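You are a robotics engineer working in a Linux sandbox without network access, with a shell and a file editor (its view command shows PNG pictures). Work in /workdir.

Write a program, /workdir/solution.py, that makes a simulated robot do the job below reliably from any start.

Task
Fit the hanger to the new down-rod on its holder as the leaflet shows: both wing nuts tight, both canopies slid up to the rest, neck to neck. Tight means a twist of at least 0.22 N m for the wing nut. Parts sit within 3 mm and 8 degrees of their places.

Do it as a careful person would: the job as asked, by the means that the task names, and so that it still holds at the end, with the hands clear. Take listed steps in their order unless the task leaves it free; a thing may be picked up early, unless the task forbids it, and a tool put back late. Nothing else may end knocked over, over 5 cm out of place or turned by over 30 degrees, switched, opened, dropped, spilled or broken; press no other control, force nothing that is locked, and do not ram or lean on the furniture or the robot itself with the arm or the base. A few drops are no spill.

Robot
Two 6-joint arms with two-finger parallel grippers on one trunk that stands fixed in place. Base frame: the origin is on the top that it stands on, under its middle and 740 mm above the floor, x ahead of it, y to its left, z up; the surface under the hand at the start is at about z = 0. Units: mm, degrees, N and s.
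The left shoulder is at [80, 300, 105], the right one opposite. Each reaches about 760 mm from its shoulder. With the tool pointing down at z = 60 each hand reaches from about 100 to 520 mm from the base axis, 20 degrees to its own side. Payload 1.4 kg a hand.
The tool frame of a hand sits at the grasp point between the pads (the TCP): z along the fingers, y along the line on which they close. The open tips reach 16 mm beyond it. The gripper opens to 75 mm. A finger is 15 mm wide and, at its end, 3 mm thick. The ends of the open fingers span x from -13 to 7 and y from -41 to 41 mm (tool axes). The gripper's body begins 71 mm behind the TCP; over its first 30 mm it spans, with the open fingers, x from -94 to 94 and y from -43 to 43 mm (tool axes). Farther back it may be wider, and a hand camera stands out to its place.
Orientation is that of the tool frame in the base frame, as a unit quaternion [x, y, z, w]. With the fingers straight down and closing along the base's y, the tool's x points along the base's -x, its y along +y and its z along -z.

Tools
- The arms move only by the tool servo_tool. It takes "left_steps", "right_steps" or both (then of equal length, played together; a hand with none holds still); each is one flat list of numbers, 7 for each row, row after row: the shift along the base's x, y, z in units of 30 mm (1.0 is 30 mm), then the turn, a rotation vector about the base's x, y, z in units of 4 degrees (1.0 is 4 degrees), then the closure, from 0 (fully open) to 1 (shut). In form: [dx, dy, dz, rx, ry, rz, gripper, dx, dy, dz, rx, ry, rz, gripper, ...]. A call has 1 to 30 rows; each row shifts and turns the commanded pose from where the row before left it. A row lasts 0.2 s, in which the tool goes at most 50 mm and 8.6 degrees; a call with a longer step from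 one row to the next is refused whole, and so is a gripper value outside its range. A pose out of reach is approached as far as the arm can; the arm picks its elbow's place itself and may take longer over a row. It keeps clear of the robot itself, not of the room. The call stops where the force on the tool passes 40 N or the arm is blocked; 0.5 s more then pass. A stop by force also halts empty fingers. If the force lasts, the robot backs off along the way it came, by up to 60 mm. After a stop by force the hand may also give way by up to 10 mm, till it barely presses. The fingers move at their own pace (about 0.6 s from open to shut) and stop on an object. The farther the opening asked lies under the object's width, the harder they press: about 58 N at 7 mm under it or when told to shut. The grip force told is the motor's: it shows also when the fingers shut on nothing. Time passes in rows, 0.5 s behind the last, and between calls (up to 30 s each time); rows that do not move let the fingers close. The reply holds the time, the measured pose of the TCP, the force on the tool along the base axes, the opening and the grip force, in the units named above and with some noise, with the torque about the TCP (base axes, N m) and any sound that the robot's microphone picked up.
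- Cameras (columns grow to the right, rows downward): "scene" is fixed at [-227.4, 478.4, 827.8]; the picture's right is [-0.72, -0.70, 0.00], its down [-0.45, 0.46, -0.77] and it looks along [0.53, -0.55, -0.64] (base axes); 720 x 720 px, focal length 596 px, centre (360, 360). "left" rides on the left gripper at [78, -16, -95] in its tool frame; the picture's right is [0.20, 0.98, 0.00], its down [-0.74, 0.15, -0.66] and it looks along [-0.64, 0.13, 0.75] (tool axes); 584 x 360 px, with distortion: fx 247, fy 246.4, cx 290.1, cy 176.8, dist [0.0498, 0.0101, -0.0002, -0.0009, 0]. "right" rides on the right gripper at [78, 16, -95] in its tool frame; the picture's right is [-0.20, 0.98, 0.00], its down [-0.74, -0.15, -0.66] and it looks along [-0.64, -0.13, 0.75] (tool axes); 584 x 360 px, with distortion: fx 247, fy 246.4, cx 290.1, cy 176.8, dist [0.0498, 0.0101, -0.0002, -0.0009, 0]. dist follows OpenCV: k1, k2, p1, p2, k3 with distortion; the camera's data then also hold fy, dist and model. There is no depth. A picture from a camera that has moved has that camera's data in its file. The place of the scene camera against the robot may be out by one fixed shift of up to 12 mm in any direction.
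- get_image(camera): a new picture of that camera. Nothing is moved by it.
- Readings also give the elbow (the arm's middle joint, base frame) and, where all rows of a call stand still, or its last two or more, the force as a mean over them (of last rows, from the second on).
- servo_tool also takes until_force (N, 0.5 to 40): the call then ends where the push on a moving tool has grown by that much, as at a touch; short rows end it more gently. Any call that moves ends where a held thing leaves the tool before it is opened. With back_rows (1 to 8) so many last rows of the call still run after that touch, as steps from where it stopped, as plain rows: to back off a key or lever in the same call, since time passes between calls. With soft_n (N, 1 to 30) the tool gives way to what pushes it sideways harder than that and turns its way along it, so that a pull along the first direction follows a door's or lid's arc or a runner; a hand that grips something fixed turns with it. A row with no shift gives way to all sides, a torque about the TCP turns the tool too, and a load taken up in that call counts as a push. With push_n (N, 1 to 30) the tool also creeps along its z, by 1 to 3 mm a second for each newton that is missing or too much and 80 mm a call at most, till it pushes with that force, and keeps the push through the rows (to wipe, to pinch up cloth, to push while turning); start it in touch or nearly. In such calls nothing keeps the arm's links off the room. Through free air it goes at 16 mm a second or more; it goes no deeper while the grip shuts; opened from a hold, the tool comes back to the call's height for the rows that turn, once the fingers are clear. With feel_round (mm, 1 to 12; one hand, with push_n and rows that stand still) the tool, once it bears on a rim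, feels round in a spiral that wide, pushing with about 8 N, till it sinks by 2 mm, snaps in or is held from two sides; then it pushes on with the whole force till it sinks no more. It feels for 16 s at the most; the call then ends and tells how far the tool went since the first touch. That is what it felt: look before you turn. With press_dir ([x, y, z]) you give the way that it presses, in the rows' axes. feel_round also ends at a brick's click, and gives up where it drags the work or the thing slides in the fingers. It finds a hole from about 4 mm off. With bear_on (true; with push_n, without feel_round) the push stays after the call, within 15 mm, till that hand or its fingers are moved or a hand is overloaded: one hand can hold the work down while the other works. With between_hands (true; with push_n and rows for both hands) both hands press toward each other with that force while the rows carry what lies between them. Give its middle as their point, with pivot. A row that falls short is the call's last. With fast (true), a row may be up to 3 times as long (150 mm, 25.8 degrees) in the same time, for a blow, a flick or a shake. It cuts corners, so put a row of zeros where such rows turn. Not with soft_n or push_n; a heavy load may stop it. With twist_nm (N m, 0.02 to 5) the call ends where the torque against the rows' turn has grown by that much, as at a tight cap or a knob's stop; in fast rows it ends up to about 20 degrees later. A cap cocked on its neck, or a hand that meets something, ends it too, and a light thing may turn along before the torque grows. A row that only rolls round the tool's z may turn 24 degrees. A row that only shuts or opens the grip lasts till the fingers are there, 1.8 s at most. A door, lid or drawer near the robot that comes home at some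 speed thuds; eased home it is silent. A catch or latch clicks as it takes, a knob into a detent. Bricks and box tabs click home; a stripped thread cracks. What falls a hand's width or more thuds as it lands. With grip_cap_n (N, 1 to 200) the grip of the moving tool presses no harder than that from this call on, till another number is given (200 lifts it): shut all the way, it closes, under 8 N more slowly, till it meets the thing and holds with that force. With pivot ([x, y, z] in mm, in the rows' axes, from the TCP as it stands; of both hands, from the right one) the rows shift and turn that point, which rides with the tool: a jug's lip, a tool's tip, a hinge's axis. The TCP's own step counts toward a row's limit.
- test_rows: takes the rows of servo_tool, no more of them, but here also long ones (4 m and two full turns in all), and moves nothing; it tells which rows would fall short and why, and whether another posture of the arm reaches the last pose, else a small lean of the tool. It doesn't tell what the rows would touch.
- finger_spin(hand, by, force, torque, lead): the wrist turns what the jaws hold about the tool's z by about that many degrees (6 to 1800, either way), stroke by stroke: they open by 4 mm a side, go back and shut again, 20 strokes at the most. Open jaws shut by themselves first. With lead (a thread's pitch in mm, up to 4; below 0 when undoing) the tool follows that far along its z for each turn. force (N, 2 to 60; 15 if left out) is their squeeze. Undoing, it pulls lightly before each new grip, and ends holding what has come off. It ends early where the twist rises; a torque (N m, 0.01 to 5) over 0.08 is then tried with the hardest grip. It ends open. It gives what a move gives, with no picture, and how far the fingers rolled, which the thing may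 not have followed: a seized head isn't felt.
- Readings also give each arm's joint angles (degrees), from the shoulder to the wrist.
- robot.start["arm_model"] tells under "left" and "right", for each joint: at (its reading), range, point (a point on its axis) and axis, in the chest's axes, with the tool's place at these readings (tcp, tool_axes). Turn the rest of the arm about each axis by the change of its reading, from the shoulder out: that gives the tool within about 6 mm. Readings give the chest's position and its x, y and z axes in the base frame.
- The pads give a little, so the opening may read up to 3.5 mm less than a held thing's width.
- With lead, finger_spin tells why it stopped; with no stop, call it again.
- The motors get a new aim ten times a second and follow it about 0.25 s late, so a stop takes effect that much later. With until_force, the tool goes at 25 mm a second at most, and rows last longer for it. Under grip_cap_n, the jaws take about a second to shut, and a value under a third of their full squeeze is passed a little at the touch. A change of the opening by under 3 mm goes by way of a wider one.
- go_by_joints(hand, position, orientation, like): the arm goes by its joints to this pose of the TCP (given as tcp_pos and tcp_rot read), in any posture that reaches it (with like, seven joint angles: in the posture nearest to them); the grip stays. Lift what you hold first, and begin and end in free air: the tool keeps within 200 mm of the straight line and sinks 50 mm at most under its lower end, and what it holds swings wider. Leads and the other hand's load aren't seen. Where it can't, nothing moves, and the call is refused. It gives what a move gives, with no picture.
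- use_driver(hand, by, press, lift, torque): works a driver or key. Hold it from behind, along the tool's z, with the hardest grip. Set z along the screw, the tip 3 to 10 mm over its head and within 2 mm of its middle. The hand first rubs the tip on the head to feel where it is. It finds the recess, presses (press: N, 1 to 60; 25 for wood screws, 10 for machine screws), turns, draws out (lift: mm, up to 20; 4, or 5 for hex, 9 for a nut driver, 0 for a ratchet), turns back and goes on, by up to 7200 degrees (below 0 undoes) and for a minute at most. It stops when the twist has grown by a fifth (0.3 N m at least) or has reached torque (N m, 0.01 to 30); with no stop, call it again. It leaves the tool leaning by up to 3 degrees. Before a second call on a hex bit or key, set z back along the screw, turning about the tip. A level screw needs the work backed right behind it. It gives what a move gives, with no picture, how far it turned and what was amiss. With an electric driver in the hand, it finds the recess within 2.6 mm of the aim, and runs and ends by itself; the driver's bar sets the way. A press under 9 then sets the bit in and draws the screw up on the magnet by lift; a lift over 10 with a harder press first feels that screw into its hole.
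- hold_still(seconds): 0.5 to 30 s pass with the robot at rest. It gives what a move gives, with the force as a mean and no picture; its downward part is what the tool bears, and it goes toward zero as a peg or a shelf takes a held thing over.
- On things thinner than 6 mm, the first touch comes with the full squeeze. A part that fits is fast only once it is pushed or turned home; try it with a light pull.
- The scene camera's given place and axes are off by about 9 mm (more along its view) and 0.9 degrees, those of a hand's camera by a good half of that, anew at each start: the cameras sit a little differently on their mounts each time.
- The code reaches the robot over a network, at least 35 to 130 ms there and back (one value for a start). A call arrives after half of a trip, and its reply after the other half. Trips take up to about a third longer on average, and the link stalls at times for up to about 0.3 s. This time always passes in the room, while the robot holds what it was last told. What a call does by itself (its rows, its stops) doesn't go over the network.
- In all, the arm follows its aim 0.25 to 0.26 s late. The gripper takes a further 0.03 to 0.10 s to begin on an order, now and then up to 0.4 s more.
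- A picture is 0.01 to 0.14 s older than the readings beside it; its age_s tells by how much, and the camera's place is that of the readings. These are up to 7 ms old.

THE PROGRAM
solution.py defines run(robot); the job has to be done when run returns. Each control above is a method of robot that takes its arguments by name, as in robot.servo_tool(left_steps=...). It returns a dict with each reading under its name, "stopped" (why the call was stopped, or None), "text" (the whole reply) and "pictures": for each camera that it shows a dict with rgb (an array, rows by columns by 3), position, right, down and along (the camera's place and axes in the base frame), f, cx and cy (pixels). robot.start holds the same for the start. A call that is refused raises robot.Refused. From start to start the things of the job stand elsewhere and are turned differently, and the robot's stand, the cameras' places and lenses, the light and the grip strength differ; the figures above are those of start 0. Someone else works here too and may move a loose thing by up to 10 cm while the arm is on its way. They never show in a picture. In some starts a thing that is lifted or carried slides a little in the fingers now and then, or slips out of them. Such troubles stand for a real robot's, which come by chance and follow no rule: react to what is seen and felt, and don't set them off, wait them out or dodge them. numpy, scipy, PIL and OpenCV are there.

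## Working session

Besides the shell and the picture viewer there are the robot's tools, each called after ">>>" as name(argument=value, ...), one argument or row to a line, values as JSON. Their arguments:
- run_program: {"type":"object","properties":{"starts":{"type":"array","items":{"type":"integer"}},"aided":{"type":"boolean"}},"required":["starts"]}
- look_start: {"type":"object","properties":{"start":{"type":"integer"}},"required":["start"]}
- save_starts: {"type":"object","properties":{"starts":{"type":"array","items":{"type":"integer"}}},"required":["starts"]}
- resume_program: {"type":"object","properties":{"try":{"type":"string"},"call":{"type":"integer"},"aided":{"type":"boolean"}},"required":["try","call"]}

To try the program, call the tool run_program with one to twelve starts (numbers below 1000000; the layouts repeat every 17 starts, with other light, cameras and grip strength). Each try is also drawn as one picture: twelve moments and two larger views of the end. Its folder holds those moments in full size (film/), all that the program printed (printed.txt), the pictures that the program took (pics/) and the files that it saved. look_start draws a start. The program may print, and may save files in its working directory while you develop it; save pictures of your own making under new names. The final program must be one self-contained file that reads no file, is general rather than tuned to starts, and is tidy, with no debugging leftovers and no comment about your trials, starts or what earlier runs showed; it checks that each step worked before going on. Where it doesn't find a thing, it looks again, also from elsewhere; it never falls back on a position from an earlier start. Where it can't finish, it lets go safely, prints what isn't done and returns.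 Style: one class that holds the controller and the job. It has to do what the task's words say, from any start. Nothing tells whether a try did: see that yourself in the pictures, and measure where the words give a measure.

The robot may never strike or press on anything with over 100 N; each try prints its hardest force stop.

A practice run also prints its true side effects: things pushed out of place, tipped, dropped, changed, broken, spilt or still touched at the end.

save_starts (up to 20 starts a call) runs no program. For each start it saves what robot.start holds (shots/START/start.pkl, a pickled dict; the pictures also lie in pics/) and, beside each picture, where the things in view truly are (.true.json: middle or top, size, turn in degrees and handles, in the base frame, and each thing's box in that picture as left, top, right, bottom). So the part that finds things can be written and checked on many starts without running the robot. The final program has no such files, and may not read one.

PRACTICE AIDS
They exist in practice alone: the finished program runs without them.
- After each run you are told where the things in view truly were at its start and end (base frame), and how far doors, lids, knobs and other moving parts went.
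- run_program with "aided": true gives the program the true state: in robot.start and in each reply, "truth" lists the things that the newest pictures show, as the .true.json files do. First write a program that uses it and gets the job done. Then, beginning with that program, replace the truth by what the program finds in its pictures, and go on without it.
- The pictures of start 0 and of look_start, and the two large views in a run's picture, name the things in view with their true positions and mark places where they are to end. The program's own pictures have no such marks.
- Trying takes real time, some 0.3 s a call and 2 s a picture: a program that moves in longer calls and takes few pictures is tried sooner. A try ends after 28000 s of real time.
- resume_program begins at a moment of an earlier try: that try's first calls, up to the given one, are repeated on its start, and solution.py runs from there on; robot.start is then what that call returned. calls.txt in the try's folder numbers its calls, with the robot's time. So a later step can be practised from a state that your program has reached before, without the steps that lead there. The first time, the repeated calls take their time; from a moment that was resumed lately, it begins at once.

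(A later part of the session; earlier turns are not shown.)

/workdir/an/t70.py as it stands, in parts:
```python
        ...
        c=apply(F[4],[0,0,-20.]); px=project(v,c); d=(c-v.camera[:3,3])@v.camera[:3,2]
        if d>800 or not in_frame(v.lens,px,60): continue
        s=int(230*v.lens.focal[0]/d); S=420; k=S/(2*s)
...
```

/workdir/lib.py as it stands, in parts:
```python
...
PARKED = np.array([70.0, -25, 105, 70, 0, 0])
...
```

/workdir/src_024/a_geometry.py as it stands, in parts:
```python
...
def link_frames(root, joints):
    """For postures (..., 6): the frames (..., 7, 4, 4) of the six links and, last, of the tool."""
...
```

View /workdir/tmp/a.png

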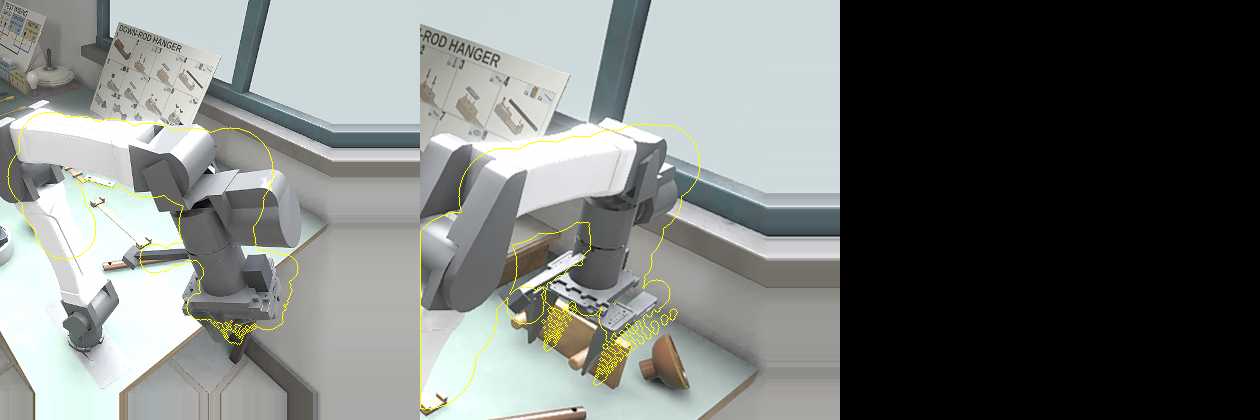

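```bash
cd /workdir; grep -n "^def link_frames" -B14 -A16 src/a_geometry.py | cut -d- -f2- | cut -c1-140; cd an; python - <<'E'
from common import *
F=link_frames(np.eye(4),PARKED*[0,1,1,1,1,1])
for k in range(7): print(k,F[k][:3,3].round(),'x',F[k][:3,0].round(2),'y',F[k][:3,1].round(2),'z',F[k][:3,2].round(2))
E
sed -i 's/if d>800 or not in_frame(v.lens,px,60)/if d>1000 or not in_frame(v.lens,px,30)/' t70.py; python t70.py 853:019 515:018 516:019 686:018 694:019 862:018 853:000 855:000 851:000
```

```text
# --------------------------------------------------------------------------

HANDS = ("left", "right")
ROOTS = {"left": pose((60, 300, 105)), "right": pose((60, -300, 105))}
JOINT_AXES = np.array([Z, Y, Y, Y, X, Z])
JOINT_SPINS = np.cross(np.eye(3), JOINT_AXES[:, None])
JOINT_STEPS = np.array([[0, 0, 0], [20, 0, 0], [0, 0, 264], [-60, 0, 245], [0, 0, 73.6], [0, 0, 0]], float)
WRIST_TO_TOOL = np.array([44.0, 0.0, 166.7])
JOINT_LOW = np.array([-148.0, -88.0, 30.0, -88.0, -88.0, -118.0])
JOINT_HIGH = np.array([148.0, 118.0, 175.0, 88.0, 88.0, 118.0])
LINK_MASSES = ((1, 1.4, (0, 0, 130)), (2, 1.0, (-55, 0, 125)), (3, 0.45, (-20, 0, 60)),
               (4, 0.4, (0, 0, 35)), (5, 0.7, (10, 0, 80)))


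116:def link_frames(root, joints):
    """For postures (..., 6): the frames (..., 7, 4, 4) of the six links and, last, of the tool."""
    angles = np.radians(joints)[..., None, None]
    links = np.tile(np.eye(4), np.shape(joints) + (1, 1))
    links[..., :3, :3] += np.sin(angles) * JOINT_SPINS + (1 - np.cos(angles)) * (JOINT_SPINS @ JOINT_SPINS)
    links[..., :3, 3] = JOINT_STEPS
    frames = [root]
    for joint in range(6):
        frames.append(frames[-1] @ links[..., joint, :, :])
    return np.stack(frames[1:] + [frames[-1] @ pose(WRIST_TO_TOOL)], -3)


def tool_at(root, joints):
    return link_frames(root, joints)[..., -1, :, :]


def joints_for(root, tool):
0 [0. 0. 0.] x [1. 0. 0.] y [0. 1. 0.] z [0. 0. 1.]
1 [20.  0.  0.] x [0.91 0.   0.42] y [0. 1. 0.] z [-0.42  0.    0.91]
2 [-92.   0. 239.] x [ 0.17  0.   -0.98] y [0. 1. 0.] z [0.98 0.   0.17]
3 [139.   0. 341.] x [-0.87  0.   -0.5 ] y [0. 1. 0.] z [ 0.5   0.   -0.87]
4 [176.   0. 277.] x [-0.87  0.   -0.5 ] y [0. 1. 0.] z [ 0.5   0.   -0.87]
5 [176.   0. 277.] x [-0.87  0.   -0.5 ] y [0. 1. 0.] z [ 0.5   0.   -0.87]
6 [221.   0. 111.] x [-0.87  0.   -0.5 ] y [0. 1. 0.] z [ 0.5   0.   -0.87]
```

View /workdir/tmp/a.png

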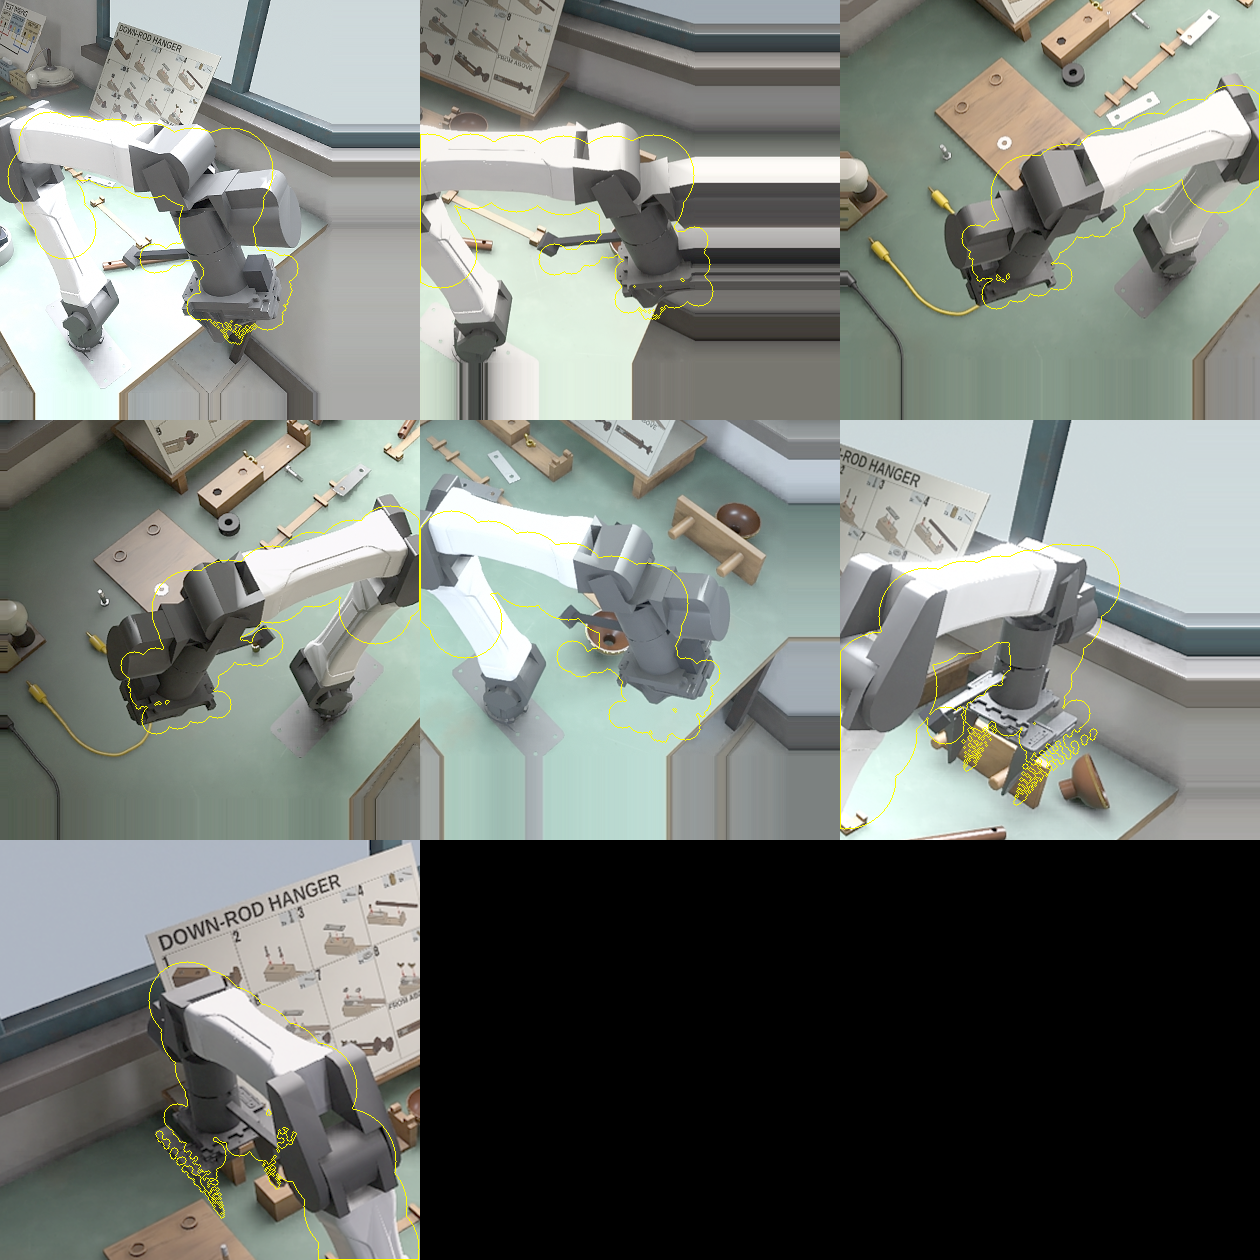

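```bash
cd /workdir && wc -l src/*.py && cat src/e_job.py | sed -n 1,520p
```

```text
   241 src/a_geometry.py
   391 src/b_models.py
   350 src/c_vision.py
   245 src/c_w_finding.py
   207 src/d_planning.py
  1491 src/e_job.py
  2925 total
# --------------------------------------------------------------------------
# The controller and the job
# --------------------------------------------------------------------------

DEAD_BAND = np.array([0.07, 0.23, 0.16, 0.42, 0.38, 0.45])
LEAST_STEP = np.array([0.02, 0.02, 0.025, 0.04, 0.05, 0.12])
STIFFNESS = np.radians([80, 80, 80, 10, 10, 10])
BASE_PLAY = 0.12
WRIST_PLAY = np.array([0, 0, 0, 0.2, 0.2, 0])
# An arm's errors: joint offsets, give under gravity, passing slack, and its foot's shift and tilt.
OFFSETS, GIVE, SLACK, FOOT = slice(0, 6), slice(6, 12), slice(12, 18), slice(18, 23)
USUAL_ERRORS = np.r_[np.zeros(6), 0, 0.035, 0.07, 0.15, 0.2, 0, np.zeros(8), -1, 0, -0.6]
ERROR_SIZES = np.r_[1.6, 1.6, 1.8, 2.8, 2.6, 2.8, 0.001, 0.015, 0.05, 0.12, 0.15, 0.1,
                    0.11, 0.07, 0.08, 0.09, 0.09, 0.12, 9, 3, 2, 0.3, 0.4]
STAND_SIZES = np.array([14.0, 14.0, 1.0])
WATCHED = slice(-6, None)
VIEW_NOISE = spread_of(0.2, 0.2, 0.2, 0.07, 0.07, 0.07)
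GRIP_DOUBT = spread_of(0.6, 0.3, 0.6, 0.8, 1.5, 1.5)
WOBBLE = spread_of(1.5, 2, 1.5, 5, 4, 5)
SLIDE = spread_of(2.5, 0.3, 2.5, 1.5, 7, 1.5)
BOLT_PLAY = np.c_[spread_of(0.25, 0.25, 0.1, 0, 0, 1), [0.3, 0, 0, 0, 0.8, 0], [0, -0.3, 0, 0.8, 0, 0]]
ROD_PLAY = np.c_[spread_of(0.3, 0.4, 0.3, 0.05, 1, 0.01), [0.8, 0, 0, 0, 0, 0.34]]
PARKED = np.array([70.0, -25, 105, 70, 0, 0])
ELBOW_RESERVE = np.array([0, 0, 8, 0, 0, 0])
TIGHT = 0.4
MOST_STROKES = 55
SHOVE = 32.0
UNSEEN = block(-380, 200, -740, 360, 0, 48)
UNDER_SHELF = block(88, 275, -349, 35, 0, 60)
WORKROOM = block(-45, 45, -420, 30, 0, 130)
OVER_WORK = block(-55, 55, -430, 40, 35, 140)
HOLDER_ROOM = block(-30, 30, -230, 30, 38, 130)
ROD_ROOM = block(-42, 42, -425, REST_END, 0, 100)
SPOTS = lattice(np.arange(-370, 211, 20), np.arange(-710, 331, 20), [14])
# Offsets for one try after another: along and across the line of sight, and for a bolt's head about its shank.
PECKS = np.array([[0, 0, 0], [0, 0, 0], [1, 0, 0], [-1, 0, 0], [0, 0.9, 10], [0, -0.9, -10], [0, 0, 20], [2, 0, 0],
                  [-2, 0, 0], [1, 1, -20], [-1, -1, 10], [1, -1, -10], [-1, 1, 30], [0, 0, 0]])


def is_on_holder(thing):
    return not (thing.hanging or thing.plan) and distances(HOLDER_ROOM, thing.frame[None, :3, 3])[0, 0] < 0


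def way_left(canopy, target):
    return (target.frames[0] - canopy.frame)[1, 3]


def is_home(canopy, target, tolerance=2.2):
    """Whether a canopy is at its stop. Each push aims past it, so the look of a gap then counts for less."""
    return way_left(canopy, target) < min(tolerance + 0.35 * canopy.pushes, 5)


class Trouble(Exception):
    """A step did not work as meant."""


class Missing(Trouble):
    """A part is not where it was last seen."""


class HangerFitter:
    """All poses are kept in the bench's frame; only readings and aims are in the robot's base frame."""

    def __init__(self, robot):
        self.robot = robot
        self.errors = np.r_[np.zeros(3), USUAL_ERRORS, USUAL_ERRORS, np.zeros(6)]
        self.sizes = np.r_[STAND_SIZES, ERROR_SIZES, ERROR_SIZES, np.zeros(6)]
        self.watched = None
        self.doubt = np.diag(self.sizes ** 2)
        self.arms = {}
        for k, hand in enumerate(HANDS):
            reading = self.reading_in(robot.start, hand)
            self.arms[hand] = Record(
                name=hand, index=3 + len(ERROR_SIZES) * k + np.arange(len(ERROR_SIZES)), aim=reading, closure=0.0,
                joints=joints_for(ROOTS[hand], reading), play=0.0, expected=reading, trimming=0.3, stops=0,
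                load=None, parked=PARKED * [1 - 2 * k, 1, 1, 1, 1, 1],
                mount=inverse(reading) @ camera_of(robot.start["pictures"][hand]), blur=0.0,
                lens=lens_of(robot.start["pictures"][hand]))
        self.note(robot.start)
        self.things, self.fitted, self.chance = [], [None] * len(STEPS), np.random.default_rng(0)
        self.searching, self.last_seen, self.misses, self.upset, self.setbacks = True, None, [], False, 0

    @property
    def bolts(self):
        return self.fitted[:2]

    @property
    def rod(self):
        return self.fitted[4]

    def is_fitted(self, thing):
        return any(thing is other for other in self.fitted)

    # ---- where the arms truly are ----

    @staticmethod
    def reading_in(reply, hand):
        return pose(reply[hand + "_tcp_pos"], Rotation.from_quat(reply[hand + "_tcp_rot"]).as_matrix())

    def note(self, reply):
        self.reply = reply
        for hand, arm in self.arms.items():
            self.note_pose(arm, self.reading_in(reply, hand))
            arm.width = reply[hand + "_gripper_width"]
            arm.force = np.array(reply[hand + "_contact_force"])

    def note_pose(self, arm, reading):
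        """Take a new reading; what was known of the joints' slack fades as they move."""
        joints = joints_for(ROOTS[arm.name], reading)
        keep = np.ones(len(self.errors))
        keep[arm.index[SLACK]] = np.exp(-np.abs(joints - arm.joints).max() / 25 - np.abs(joints - arm.joints) / 8)
        self.errors *= keep
        self.doubt = self.doubt * np.outer(keep, keep) + np.diag((1 - keep ** 2) * self.sizes ** 2)
        arm.play = np.clip(arm.play + joints[0] - arm.joints[0], -BASE_PLAY, BASE_PLAY)
        arm.joints, arm.reading = joints, reading

    def root(self, arm, errors=None):
        errors = self.errors if errors is None else errors
        foot = errors[arm.index[FOOT]]
        stand = pose((*errors[:2], 0), turn(Z, errors[2]))
        return stand @ ROOTS[arm.name] @ pose(foot[:3], turn([*foot[3:], 0]))

    def joint_errors(self, arm, joints, errors=None):
        own = (self.errors if errors is None else errors)[arm.index]
        torques = gravity_torques(joints)
        return own[OFFSETS] + own[GIVE] * torques + own[SLACK] + WRIST_PLAY * np.tanh(torques / 0.15)

    def posture(self, arm, errors=None):
        return arm.joints + self.joint_errors(arm, arm.joints, errors) - arm.play * np.eye(6)[0]

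    def tool(self, arm, errors=None):
        return tool_at(self.root(arm, errors), self.posture(arm, errors))

    def picture(self, arm):
        rgb = self.robot.get_image(camera=arm.name)["pictures"][arm.name]["rgb"]
        view = Record(rgb=sharpened(rgb, arm.blur), plain=rgb, lens=arm.lens, camera=arm.mount, fields={},
                      width=arm.width, arm=arm)
        view.hidden = gripper_mask(view, np.eye(4), arm.width)
        return view

    def find_mount(self, arm, views):
        """Where the camera sits on the gripper and how it blurs, from the fingers in views at several openings."""
        def rim(line):
            return (line.materials[:, 0] != line.materials[:, 1]) & (line.points[:, 2] > -45)

        def tips(view):
            line = outline(view, finger_mesh(view.width), np.eye(4))
            return subset(line, rim(line) & (line.points[:, 2] > -25))

        shifts, scores = lattice(*[np.arange(-15, 15.1, 1.5)] * 3), 0
        for view in views:
            view.camera = arm.mount
            line = tips(view)
            scores = scores + edge_scores(view, line.points - shifts[:, None], line.normals, 3).sum(1)
        centre = pose(arm.mount[:3, 3])
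        found = fit(views, [placed(finger_mesh(view.width), inverse(centre)) for view in views], centre,
                    spread_of(4, 4, 4, 0.3, 0.3, 0.3), (5, 3, 2, 2), keep=lambda line: rim(
                        Record(materials=line.materials, points=apply(centre, line.points))),
                    errors=np.r_[-shifts[scores.argmax()] / 4, 0, 0, 0])
        arm.mount = centre @ inverse(found.frame) @ arm.mount
        for view in views:
            view.camera = arm.mount
        arm.blur = np.median(np.concatenate([[0.5], *[blurs_along(view, tips(view)) for view in views]]))
        self.say("mount", arm.name, found.share, arm.blur, arm.mount[:3, 3])  #dev

    def camera_slopes(self, arm, point):
        """How a point that rides with the camera moves and turns with each of the errors."""
        tool, slopes = self.tool(arm), np.zeros((6, len(self.errors)))
        rider = inverse(tool) @ pose(point)
        for k in (0, 1, 2, *arm.index):
            errors = self.errors.copy()
            errors[k] += 0.01
            slopes[:, k] = difference(self.tool(arm, errors) @ rider, tool @ rider) / 0.01
        return slopes

    def unsureness(self, arm):
        """How far the tool may be from where it is thought to be."""
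        slopes = self.camera_slopes(arm, self.tool(arm)[:3, 3])[:3]
        return min(1.5 * np.sqrt(np.linalg.eigvalsh(slopes @ self.doubt @ slopes.T)[-1]), 35.0)

    def absorb(self, found, slopes, spread, doubt):
        """Update the errors from a fit within the spread, whose pose depends on them by the slopes."""
        gain = doubt @ np.linalg.solve(spread, slopes).T
        self.errors = self.errors + gain @ found.errors
        self.doubt = doubt - gain @ (np.eye(6) - found.doubt) @ gain.T
        if self.watched:
            self.watched.frame = nudged(self.watched.frame, self.errors[WATCHED])
            self.watched.spread = root_of(self.doubt[WATCHED, WATCHED])
        self.errors[WATCHED] = 0

    def place_camera(self, arm, view):
        """Set the view's camera from the readings, and improve it and the arm's errors from the bench's edges."""
        camera = view.camera = self.tool(arm) @ arm.mount
        centre = pose(camera[:3, 3])
        slopes = -self.camera_slopes(arm, camera[:3, 3])
        mesh, around = placed(BENCH_MESH, inverse(centre)), self.scenery(bench=False)
        more = np.zeros(len(self.errors))
        more[arm.index] = 0.3 * ERROR_SIZES
        best = None
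        for doubt in (self.doubt, self.doubt + np.diag(more ** 2)):
            spread = root_of(slopes @ doubt @ slopes.T + VIEW_NOISE ** 2)
            found = fit_bench(view, mesh, centre, spread, around)
            needed = max(np.interp(found.loose, (1.5, 5), (0.45, 0.6)), best[0].share + 0.1 if best else 0)
            if found.share > needed and found.support > np.interp(found.loose, (1.5, 8), (20, 110)):
                best = found, slopes, spread, doubt
            if found.loose > 8 or found.share > 0.58 or found.total < 200:
                break
        view.anchored = best is not None
        view.found = best[0] if best else found  #dev
        if best:
            self.absorb(*best)
            view.camera = nudged(camera, -best[2] @ best[0].errors)
        view.tool = view.camera @ inverse(arm.mount)
        view.fields.clear()
        return view

    def scenery(self, without=(), bench=True):
        meshes = [placed(thing.kind.mesh, thing.frame) for thing in self.things
                  if not any(thing is skipped for skipped in without)] + [BENCH_MESH] * bench
        return joined(*meshes) if meshes else None

    def look(self, arm):
        view = self.picture(arm)
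        self.carry_along(arm, self.tool(arm))
        self.place_camera(arm, view)
        self.carry_along(arm, view.tool)
        return view

    @staticmethod
    def carry_along(arm, tool):
        if arm.load:
            arm.load.thing.frame = tool @ arm.load.grip

    def calibrate(self):
        """Find the cameras' true mounts from pictures of the fingers at several openings."""
        views = {hand: [] for hand in HANDS}
        for closure in (0.0, 0.5, 0.8, 1.0):
            rows = [0.0] * 6 + [closure]
            self.note(self.robot.servo_tool(left_steps=rows * 3, right_steps=rows * 3))
            for hand, arm in self.arms.items():
                arm.closure = closure
                views[hand].append(self.picture(arm))
                views[hand][-1].hidden = None
        for hand, arm in self.arms.items():
            self.find_mount(arm, views[hand])

    # ---- moving ----

    def send(self, arm, aims, still=0, **options):
        """Play a row for each aim, then rows that stand still. False where the robot stopped short."""
        rows, last = [], arm.aim
        for aim in aims:
            step = difference(aim, last)
            count = int(max(np.linalg.norm(step[:3]) / 48, np.linalg.norm(step[3:]) / 8.4)) + 1
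            rows += [np.r_[step[:3] / 30 / count, step[3:] / 4 / count, arm.closure]] * count
            last = aim
        rows += [np.r_[np.zeros(6), arm.closure]] * still
        for first in range(0, len(rows), 30):
            steps = {arm.name + "_steps": np.concatenate(rows[first:first + 30]).tolist()}
            try:
                self.note(self.robot.servo_tool(**steps, **options))
            except self.robot.Refused as refusal:
                arm.aim, arm.trimming = arm.reading, 0.6
                raise Trouble(f"a move was refused: {refusal}") from refusal
            if self.reply["stopped"] or "out of reach" in self.reply["text"]:
                arm.aim, arm.trimming = arm.reading, 0.6
                return False
        arm.aim = last
        return True

    def follow(self, arm, postures, still=0, **options):
        """Go through true postures, each joint's aim leading by what friction and the load's weight hold it back."""
        wanted = postures - self.joint_errors(arm, postures)
        wanted = postures - self.joint_errors(arm, wanted)
        if joint_margin(wanted[-1], ELBOW_RESERVE) < min(joint_margin(arm.joints, ELBOW_RESERVE), 0) - 2.5:
            raise Trouble("a place is out of reach")
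        aims, last, play, way = [], arm.joints - arm.play * np.eye(6)[0], arm.play, np.zeros(6)
        for joints in wanted:
            moving = np.abs(joints - last) > LEAST_STEP
            way, last = np.where(moving, np.sign(joints - last), way), np.where(moving, joints, last)
            play = way[0] * BASE_PLAY if way[0] else play
            aims.append(joints + way * DEAD_BAND + play * np.eye(6)[0])
        if arm.load:
            aims -= gravity_torques(postures, [(6, arm.load.thing.kind.mass, arm.load.grip[:3, 3])]) / STIFFNESS
        arm.expected = tool_at(ROOTS[arm.name], wanted[-1] + play * np.eye(6)[0])
        arm.way = way  #dev
        aims = np.clip(aims, JOINT_LOW + 0.5 - ELBOW_RESERVE, JOINT_HIGH - 0.5)
        return self.send(arm, tool_at(ROOTS[arm.name], aims), still, **options)

    def trim(self, arm):
        """At rest in free air: rows are relative, so take a share of the miss as an error in the aim kept track of."""
        miss = difference(arm.reading, arm.expected)
        arm.aim = nudged(arm.aim, arm.trimming * np.clip(miss, -4, 4))
        arm.trimming = max(arm.trimming / (1 + arm.trimming), 0.18)

    def other(self, arm):
        return self.arms[HANDS[arm.name == "left"]]

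    def stand(self):
        return pose((*self.errors[:2], 0), turn(Z, self.errors[2]))

    def obstacles(self, arm, without=(), planning=False):
        """All that this arm must keep off; when planning, the other arm counts as parked."""
        other = self.other(arm)
        loads = [held.load.thing for held in self.arms.values() if held.load]
        things = [moved(thing.kind.solids, thing.frame) for thing in self.things
                  if not any(thing is skipped for skipped in (*without, *loads))]
        links = link_frames(self.root(other), other.parked if planning else self.posture(other))
        return np.concatenate([BENCH_SOLIDS, moved(ROBOT_SOLIDS, self.stand()), arm_solids(links), *things]
                              + [UNSEEN] * (self.searching and not loads))

    def balls(self, arm):
        balls = gripper_balls(arm.name, arm.width)
        if arm.load:
            own = arm.load.thing.kind.balls
            balls = np.r_[balls, np.c_[apply(arm.load.grip, own[:, :3]), own[:, 3]]]
        return balls

    def travel(self, arm, goal):
        """Go to a tool pose through free air, the slower the nearer anything is, and come to rest there.

        An arm that was stopped on its last way takes another one.
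        """
        root, balls, solids = self.root(arm), self.balls(arm), self.obstacles(arm)
        end, opening = joints_for(root, goal), arm.width if arm.load else OPEN * (1 - arm.closure)
        if clearance(root, end, gripper_balls(arm.name, opening), self.obstacles(arm, self.things))[0] < 0:
            raise Trouble("there is no room for the hand")
        paths = list(islice(free_paths(root, self.posture(arm), end, balls, solids, 22 + self.unsureness(arm),
                                       self.joint_errors(arm, arm.joints)), 1 + 5 * arm.stops))
        if not paths:
            raise Trouble("no free way")
        path = paths[-1]
        tools = tool_at(root, path)
        lengths = np.linalg.norm(np.diff(carried(tools, balls), axis=0), axis=2).max(1)
        turns = np.linalg.norm(turn_of(tools[1:, :3, :3] @ tools[:-1, :3, :3].transpose(0, 2, 1)), axis=1)
        speeds = np.clip(8 + 1.2 * clearance(root, path, balls, solids), 10, 45)
        times = np.r_[0, np.cumsum(np.maximum(lengths / speeds[1:], turns / 7.5))]
        ramp = np.linspace(0, 1, int(times[-1]) + 4)[1:]
        ramp = np.cumsum(np.minimum(np.minimum(ramp, ramp[::-1]) * len(ramp) / 3, 1))
        postures = np.stack([np.interp(ramp / ramp[-1] * times[-1], times, column) for column in path.T], 1)
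        if not self.follow(arm, postures, 3):
            arm.stops += not arm.load
            raise Trouble("the arm was stopped on its way")
        arm.stops = 0
        self.trim(arm)

    def park(self, arm):
        if np.abs(self.posture(arm) - arm.parked).max() > 5:
            self.travel(arm, tool_at(self.root(arm), arm.parked))

    def glide(self, arm, goal, speed=6.0, still=0):
        """Go straight to a tool pose, by speed millimetres a row."""
        step = difference(goal, self.tool(arm))
        count = int(max(np.linalg.norm(step[:3]), 2 * np.linalg.norm(step[3:])) / speed) + 1
        postures = joints_for(self.root(arm), between(self.tool(arm), goal, count))
        if not self.follow(arm, postures, still):
            raise Trouble("the hand was stopped")
        self.carry_along(arm, self.tool(arm))

    def hover(self, arm, goal, speed=6.0):
        """Go straight to a tool pose in free air and come to rest there."""
        self.glide(arm, goal, speed, still=3)
        self.trim(arm)

    def back_off(self, arm, shift, speed=8.0):
        """Draw the hand away by this shift or, where the arm cannot go that way, as far in an upward one."""
        outward = unit((self.tool(arm) - self.root(arm))[:3, 3] * [1, 1, 0])
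        for way in (shift, Z, Z - outward, Z + outward):
            with suppress(Trouble):
                return self.hover(arm, shifted(self.tool(arm), np.linalg.norm(shift) * unit(way)), speed)
        raise Trouble("the hand cannot draw back")

    def set_jaws(self, arm, opening, still=2, **options):
        arm.closure = float(np.clip(1 - opening / OPEN, 0, 1))
        self.send(arm, [], still, **options)

    def shut(self, arm, force):
        for _ in range(4):
            before = arm.width
            self.set_jaws(arm, 0, still=2, grip_cap_n=force)
            if abs(arm.width - before) < 0.5 or self.reply[arm.name + "_gripper_force"] > 0.5 * min(force, 50):
                break

    # ---- choosing poses and plans ----

    def reach_costs(self, arm, tools):
        """The postures for tool poses, and a cost that grows as they near the joints' limits."""
        joints = joints_for(self.root(arm), tools)
        margin = joint_margin(joints - self.joint_errors(arm, arm.joints))
        return joints, np.where(margin > 3, np.maximum(14 - margin, 0) ** 2 / 40, np.inf)

    def pose_costs(self, arm, stages, opening, solids, spare=4.0):
        """Costs for hands that pass through stages: pairs of tool poses and the gap wanted there."""
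        balls = gripper_balls(arm.name, opening)
        stages = [(*self.reach_costs(arm, tools), gap) for tools, gap in stages]
        costs = np.max([cost for _, cost, _ in stages], 0)
        for joints, _, wanted in stages:
            left = np.flatnonzero(np.isfinite(costs))
            if len(left):
                unique, back = np.unique(joints[left].round(2), axis=0, return_inverse=True)
                gaps = clearance(self.root(arm), unique, balls, solids, spare)[back.ravel()]
                costs[left] += np.where(gaps > 1.2, 3 * np.maximum(1 - gaps / wanted, 0) ** 2, np.inf)
        return costs

    def can_reach(self, arm, tool, opening, thing, give):
        """Whether the hand could still stand at this pose around the thing, if need be higher or nearer by give."""
        nearer = unit((self.root(arm) - tool)[:3, 3] * [1, 1, 0])
        joints = joints_for(self.root(arm), all_shifted([tool] * 3, give * np.array([Z, 0 * Z, 0.7 * nearer])))
        gaps = clearance(self.root(arm), joints, gripper_balls(arm.name, opening), self.obstacles(arm, [thing]))
        return ((gaps > 0.5) & (joint_margin(joints - self.joint_errors(arm, arm.joints)) > 1)).any()

    def lookouts(self, arm, points, near, far, unlike=(), steep=50, slant=0):
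        """Batches of tool poses from which the camera sees one of the points, the handiest first.

        Those that look down at about the slant are preferred; those that look along a direction in unlike come last.
        """
        chance, count = self.chance, 4000
        points = np.atleast_2d(points)[chance.integers(len(np.atleast_2d(points)), size=count)]
        towards = unit(np.c_[chance.uniform(-1, 1, (count, 2)) * np.tan(np.radians(steep)), -np.ones(count)])
        rays = unit(np.c_[chance.uniform(-0.35, 0.35, count), chance.uniform(-0.45, -0.12, count), np.ones(count)])
        frames = []
        for ahead, other in ((towards, chance.normal(size=(count, 3))), (rays, X)):
            aside = unit(np.cross(ahead, other))
            frames.append(np.stack([aside, np.cross(ahead, aside), ahead], -1))
        cameras, ranges = np.tile(np.eye(4), (count, 1, 1)), chance.uniform(near, far, count)
        cameras[:, :3, :3] = frames[0] @ frames[1].transpose(0, 2, 1)
        cameras[:, :3, 3] = points - towards * ranges[:, None]
        tools = cameras @ inverse(arm.mount)
        joints, costs = self.reach_costs(arm, tools)
        costs += self.effort(arm, joints) + (ranges - near) / 40
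        costs += (6 + slant / 3) * np.abs(np.cos(np.radians(slant)) + towards[:, 2])
        for direction in unlike:
            costs += 8 * np.maximum(1 - np.degrees(np.arccos(np.clip(towards @ direction, -1, 1))) / 35, 0)
        order = np.argsort(costs)[:min(np.isfinite(costs).sum(), 600)]
        balls, solids, gap = self.balls(arm), self.obstacles(arm), 18 + self.unsureness(arm)
        for first in range(0, len(order), 50):
            batch = order[first:first + 50]
            sight = points[batch, None] - towards[batch, None] * np.linspace(12, near, 25)[:, None]
            free = gaps_to(BENCH_SOLIDS, sight, np.linspace(1, 10, 25)) > 0
            free &= clearance(self.root(arm), joints[batch], balls, solids) > gap
            if free.any():
                yield tools[batch[free]]

    def effort(self, arm, joints):
        return np.abs((joints - self.posture(arm)) * [1, 1, 1, 0.6, 0.6, 0.4]).max(-1) / 40

    def holds_for(self, arm, thing, frame, solids):
        """The grasps of the thing lying at this frame that the arm can make: holds in its frame, widths and costs."""
        kind = thing.kind
        tools, widths = grasps_of(kind, frame)
        costs, openings = (np.degrees(np.arccos(-tools[:, 2, 2].clip(-1, 1))) / kind.tilt) ** 2, widths + kind.slack
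        for opening in set(openings):
            own = openings == opening
            costs[own] += self.pose_costs(arm, visits(tools[own], 25 * Z), opening, solids)
        grasps = Record(holds=inverse(frame) @ tools, widths=widths, openings=openings,
                        leads=np.tile(Z, (len(tools), 1)), costs=costs)
        grasps = subset(grasps, np.isfinite(costs))
        grasps.costs += blind_costs(kind, frame, backed(frame @ grasps.holds, 25) @ arm.mount, solids)
        return grasps

    def awkward_holds_for(self, arm, thing, solids, wider, spare):
        """The same for the best few grasps in any attitude, with a wider opening and so much room to spare."""
        kind, frame = thing.kind, thing.frame
        grasps = awkward_grasps(kind, frame, self.chance, 40000 if spare > 0 else 150000)
        costs = grasps.costs + self.reach_costs(arm, grasps.tools)[1]
        grasps, costs = subset(grasps, np.isfinite(costs)), costs[np.isfinite(costs)]
        costs[carried(grasps.tools, gripper_balls(arm.name, 30)[::7])[..., 2].min(1) < -2] = np.inf
        grasps = subset(grasps, np.argsort(costs)[:min(np.isfinite(costs).sum(), 2500)])
        grasps.openings = grasps.widths + kind.slack + wider
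        for opening in set(grasps.openings):
            own = grasps.openings == opening
            stages = visits(grasps.tools[own], leads=grasps.leads[own])
            grasps.costs[own] += self.pose_costs(arm, stages, opening, solids, spare)
        grasps.costs += blind_costs(kind, frame, backed(grasps.tools, 25, grasps.leads) @ arm.mount, solids)
        best = (k for k in np.argsort(grasps.costs)[:min(np.isfinite(grasps.costs).sum(), 150)]
                if fits_between(kind, frame, grasps.tools[k], grasps.openings[k], grasps.leads[k], solids))
        grasps.holds = inverse(frame) @ grasps.tools
        return subset(grasps, np.fromiter(islice(best, 16), int))

    def sight_costs(self, arm, marks, tools):
        """How badly marks (poses, marks, 3) are steered from these tool poses: aslant, unseen or on a long lever."""
        cameras = tools @ arm.mount
        sights = marks - cameras[:, None, :3, 3]
        local = (marks - tools[:, None, :3, 3]) @ tools[:, :3, :3]
        seen = in_frame(arm.lens, to_pixels(arm.lens, sights @ cameras[:, :3, :3]), 30)
        seen &= (local[..., 0] > -50) | (np.abs(local[..., 1]) > 40)
        lever = np.maximum(np.linalg.norm(local - 12 * Z, axis=2) - 70, 0)
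        return (6 * (1 + unit(sights)[..., 2]) + 3 * ~seen + lever / 15).mean(1)

    def plan(self, arm, thing, grasps, target, solids):
        """The best of these grasps with which the arm takes the thing to the target, or None."""
        kind, best = thing.kind, None
        symmetries = kind.symmetries if target.any_way_round else kind.symmetries[:1]
        goals = np.concatenate([frame @ symmetries for frame in target.frames])
        for width in set(grasps.widths):
            own = subset(grasps, grasps.widths == width)
            ends = (goals[:, None] @ own.holds).reshape(-1, 4, 4)
            stages = visits(ends, -target.way * (target.entry + target.approach))
            stages += [(turned(np.eye(4), turn(Z, -angle), target.marks[0]) @ stages[0][0], 6)
                       for angle in np.arange(target.sweep, 0, -30)]
            costs = self.pose_costs(arm, stages, width + kind.slack - 2, solids)
            if target.way is Y and width > 20:
                costs += np.where(np.isfinite(self.pose_costs(arm, [(ends, 2)], width, solids)), 0, 8)
            if target.care:
                costs += target.care * self.sight_costs(arm, target.marks[None], ends)
            costs = costs.reshape(len(goals), -1) + own.costs
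            goal, hold = np.unravel_index(costs.argmin(), costs.shape)
            if costs.min() < (best.cost if best else np.inf):
                best = Record(arm=arm, thing=thing, target=target, cost=costs.min(), hold=own.holds[hold], width=width,
                              opening=own.openings[hold], lead=own.leads[hold], goal=goals[goal], aside=np.zeros(3),
                              drift=np.zeros(3), twist=0.0, strokes=0, awkward=False)
        return best

    def best_plan(self, thing, grasps, targets, solids):
        """The best plan of both arms; the later targets are second choices."""
        best = None
        for rank, target in enumerate(targets):
            for hand, arm in self.arms.items():
                if len(grasps[hand].holds) and (best is None or best.cost > 1.5 * rank):
                    plan = self.plan(arm, thing, grasps[hand], target, solids[hand])
```

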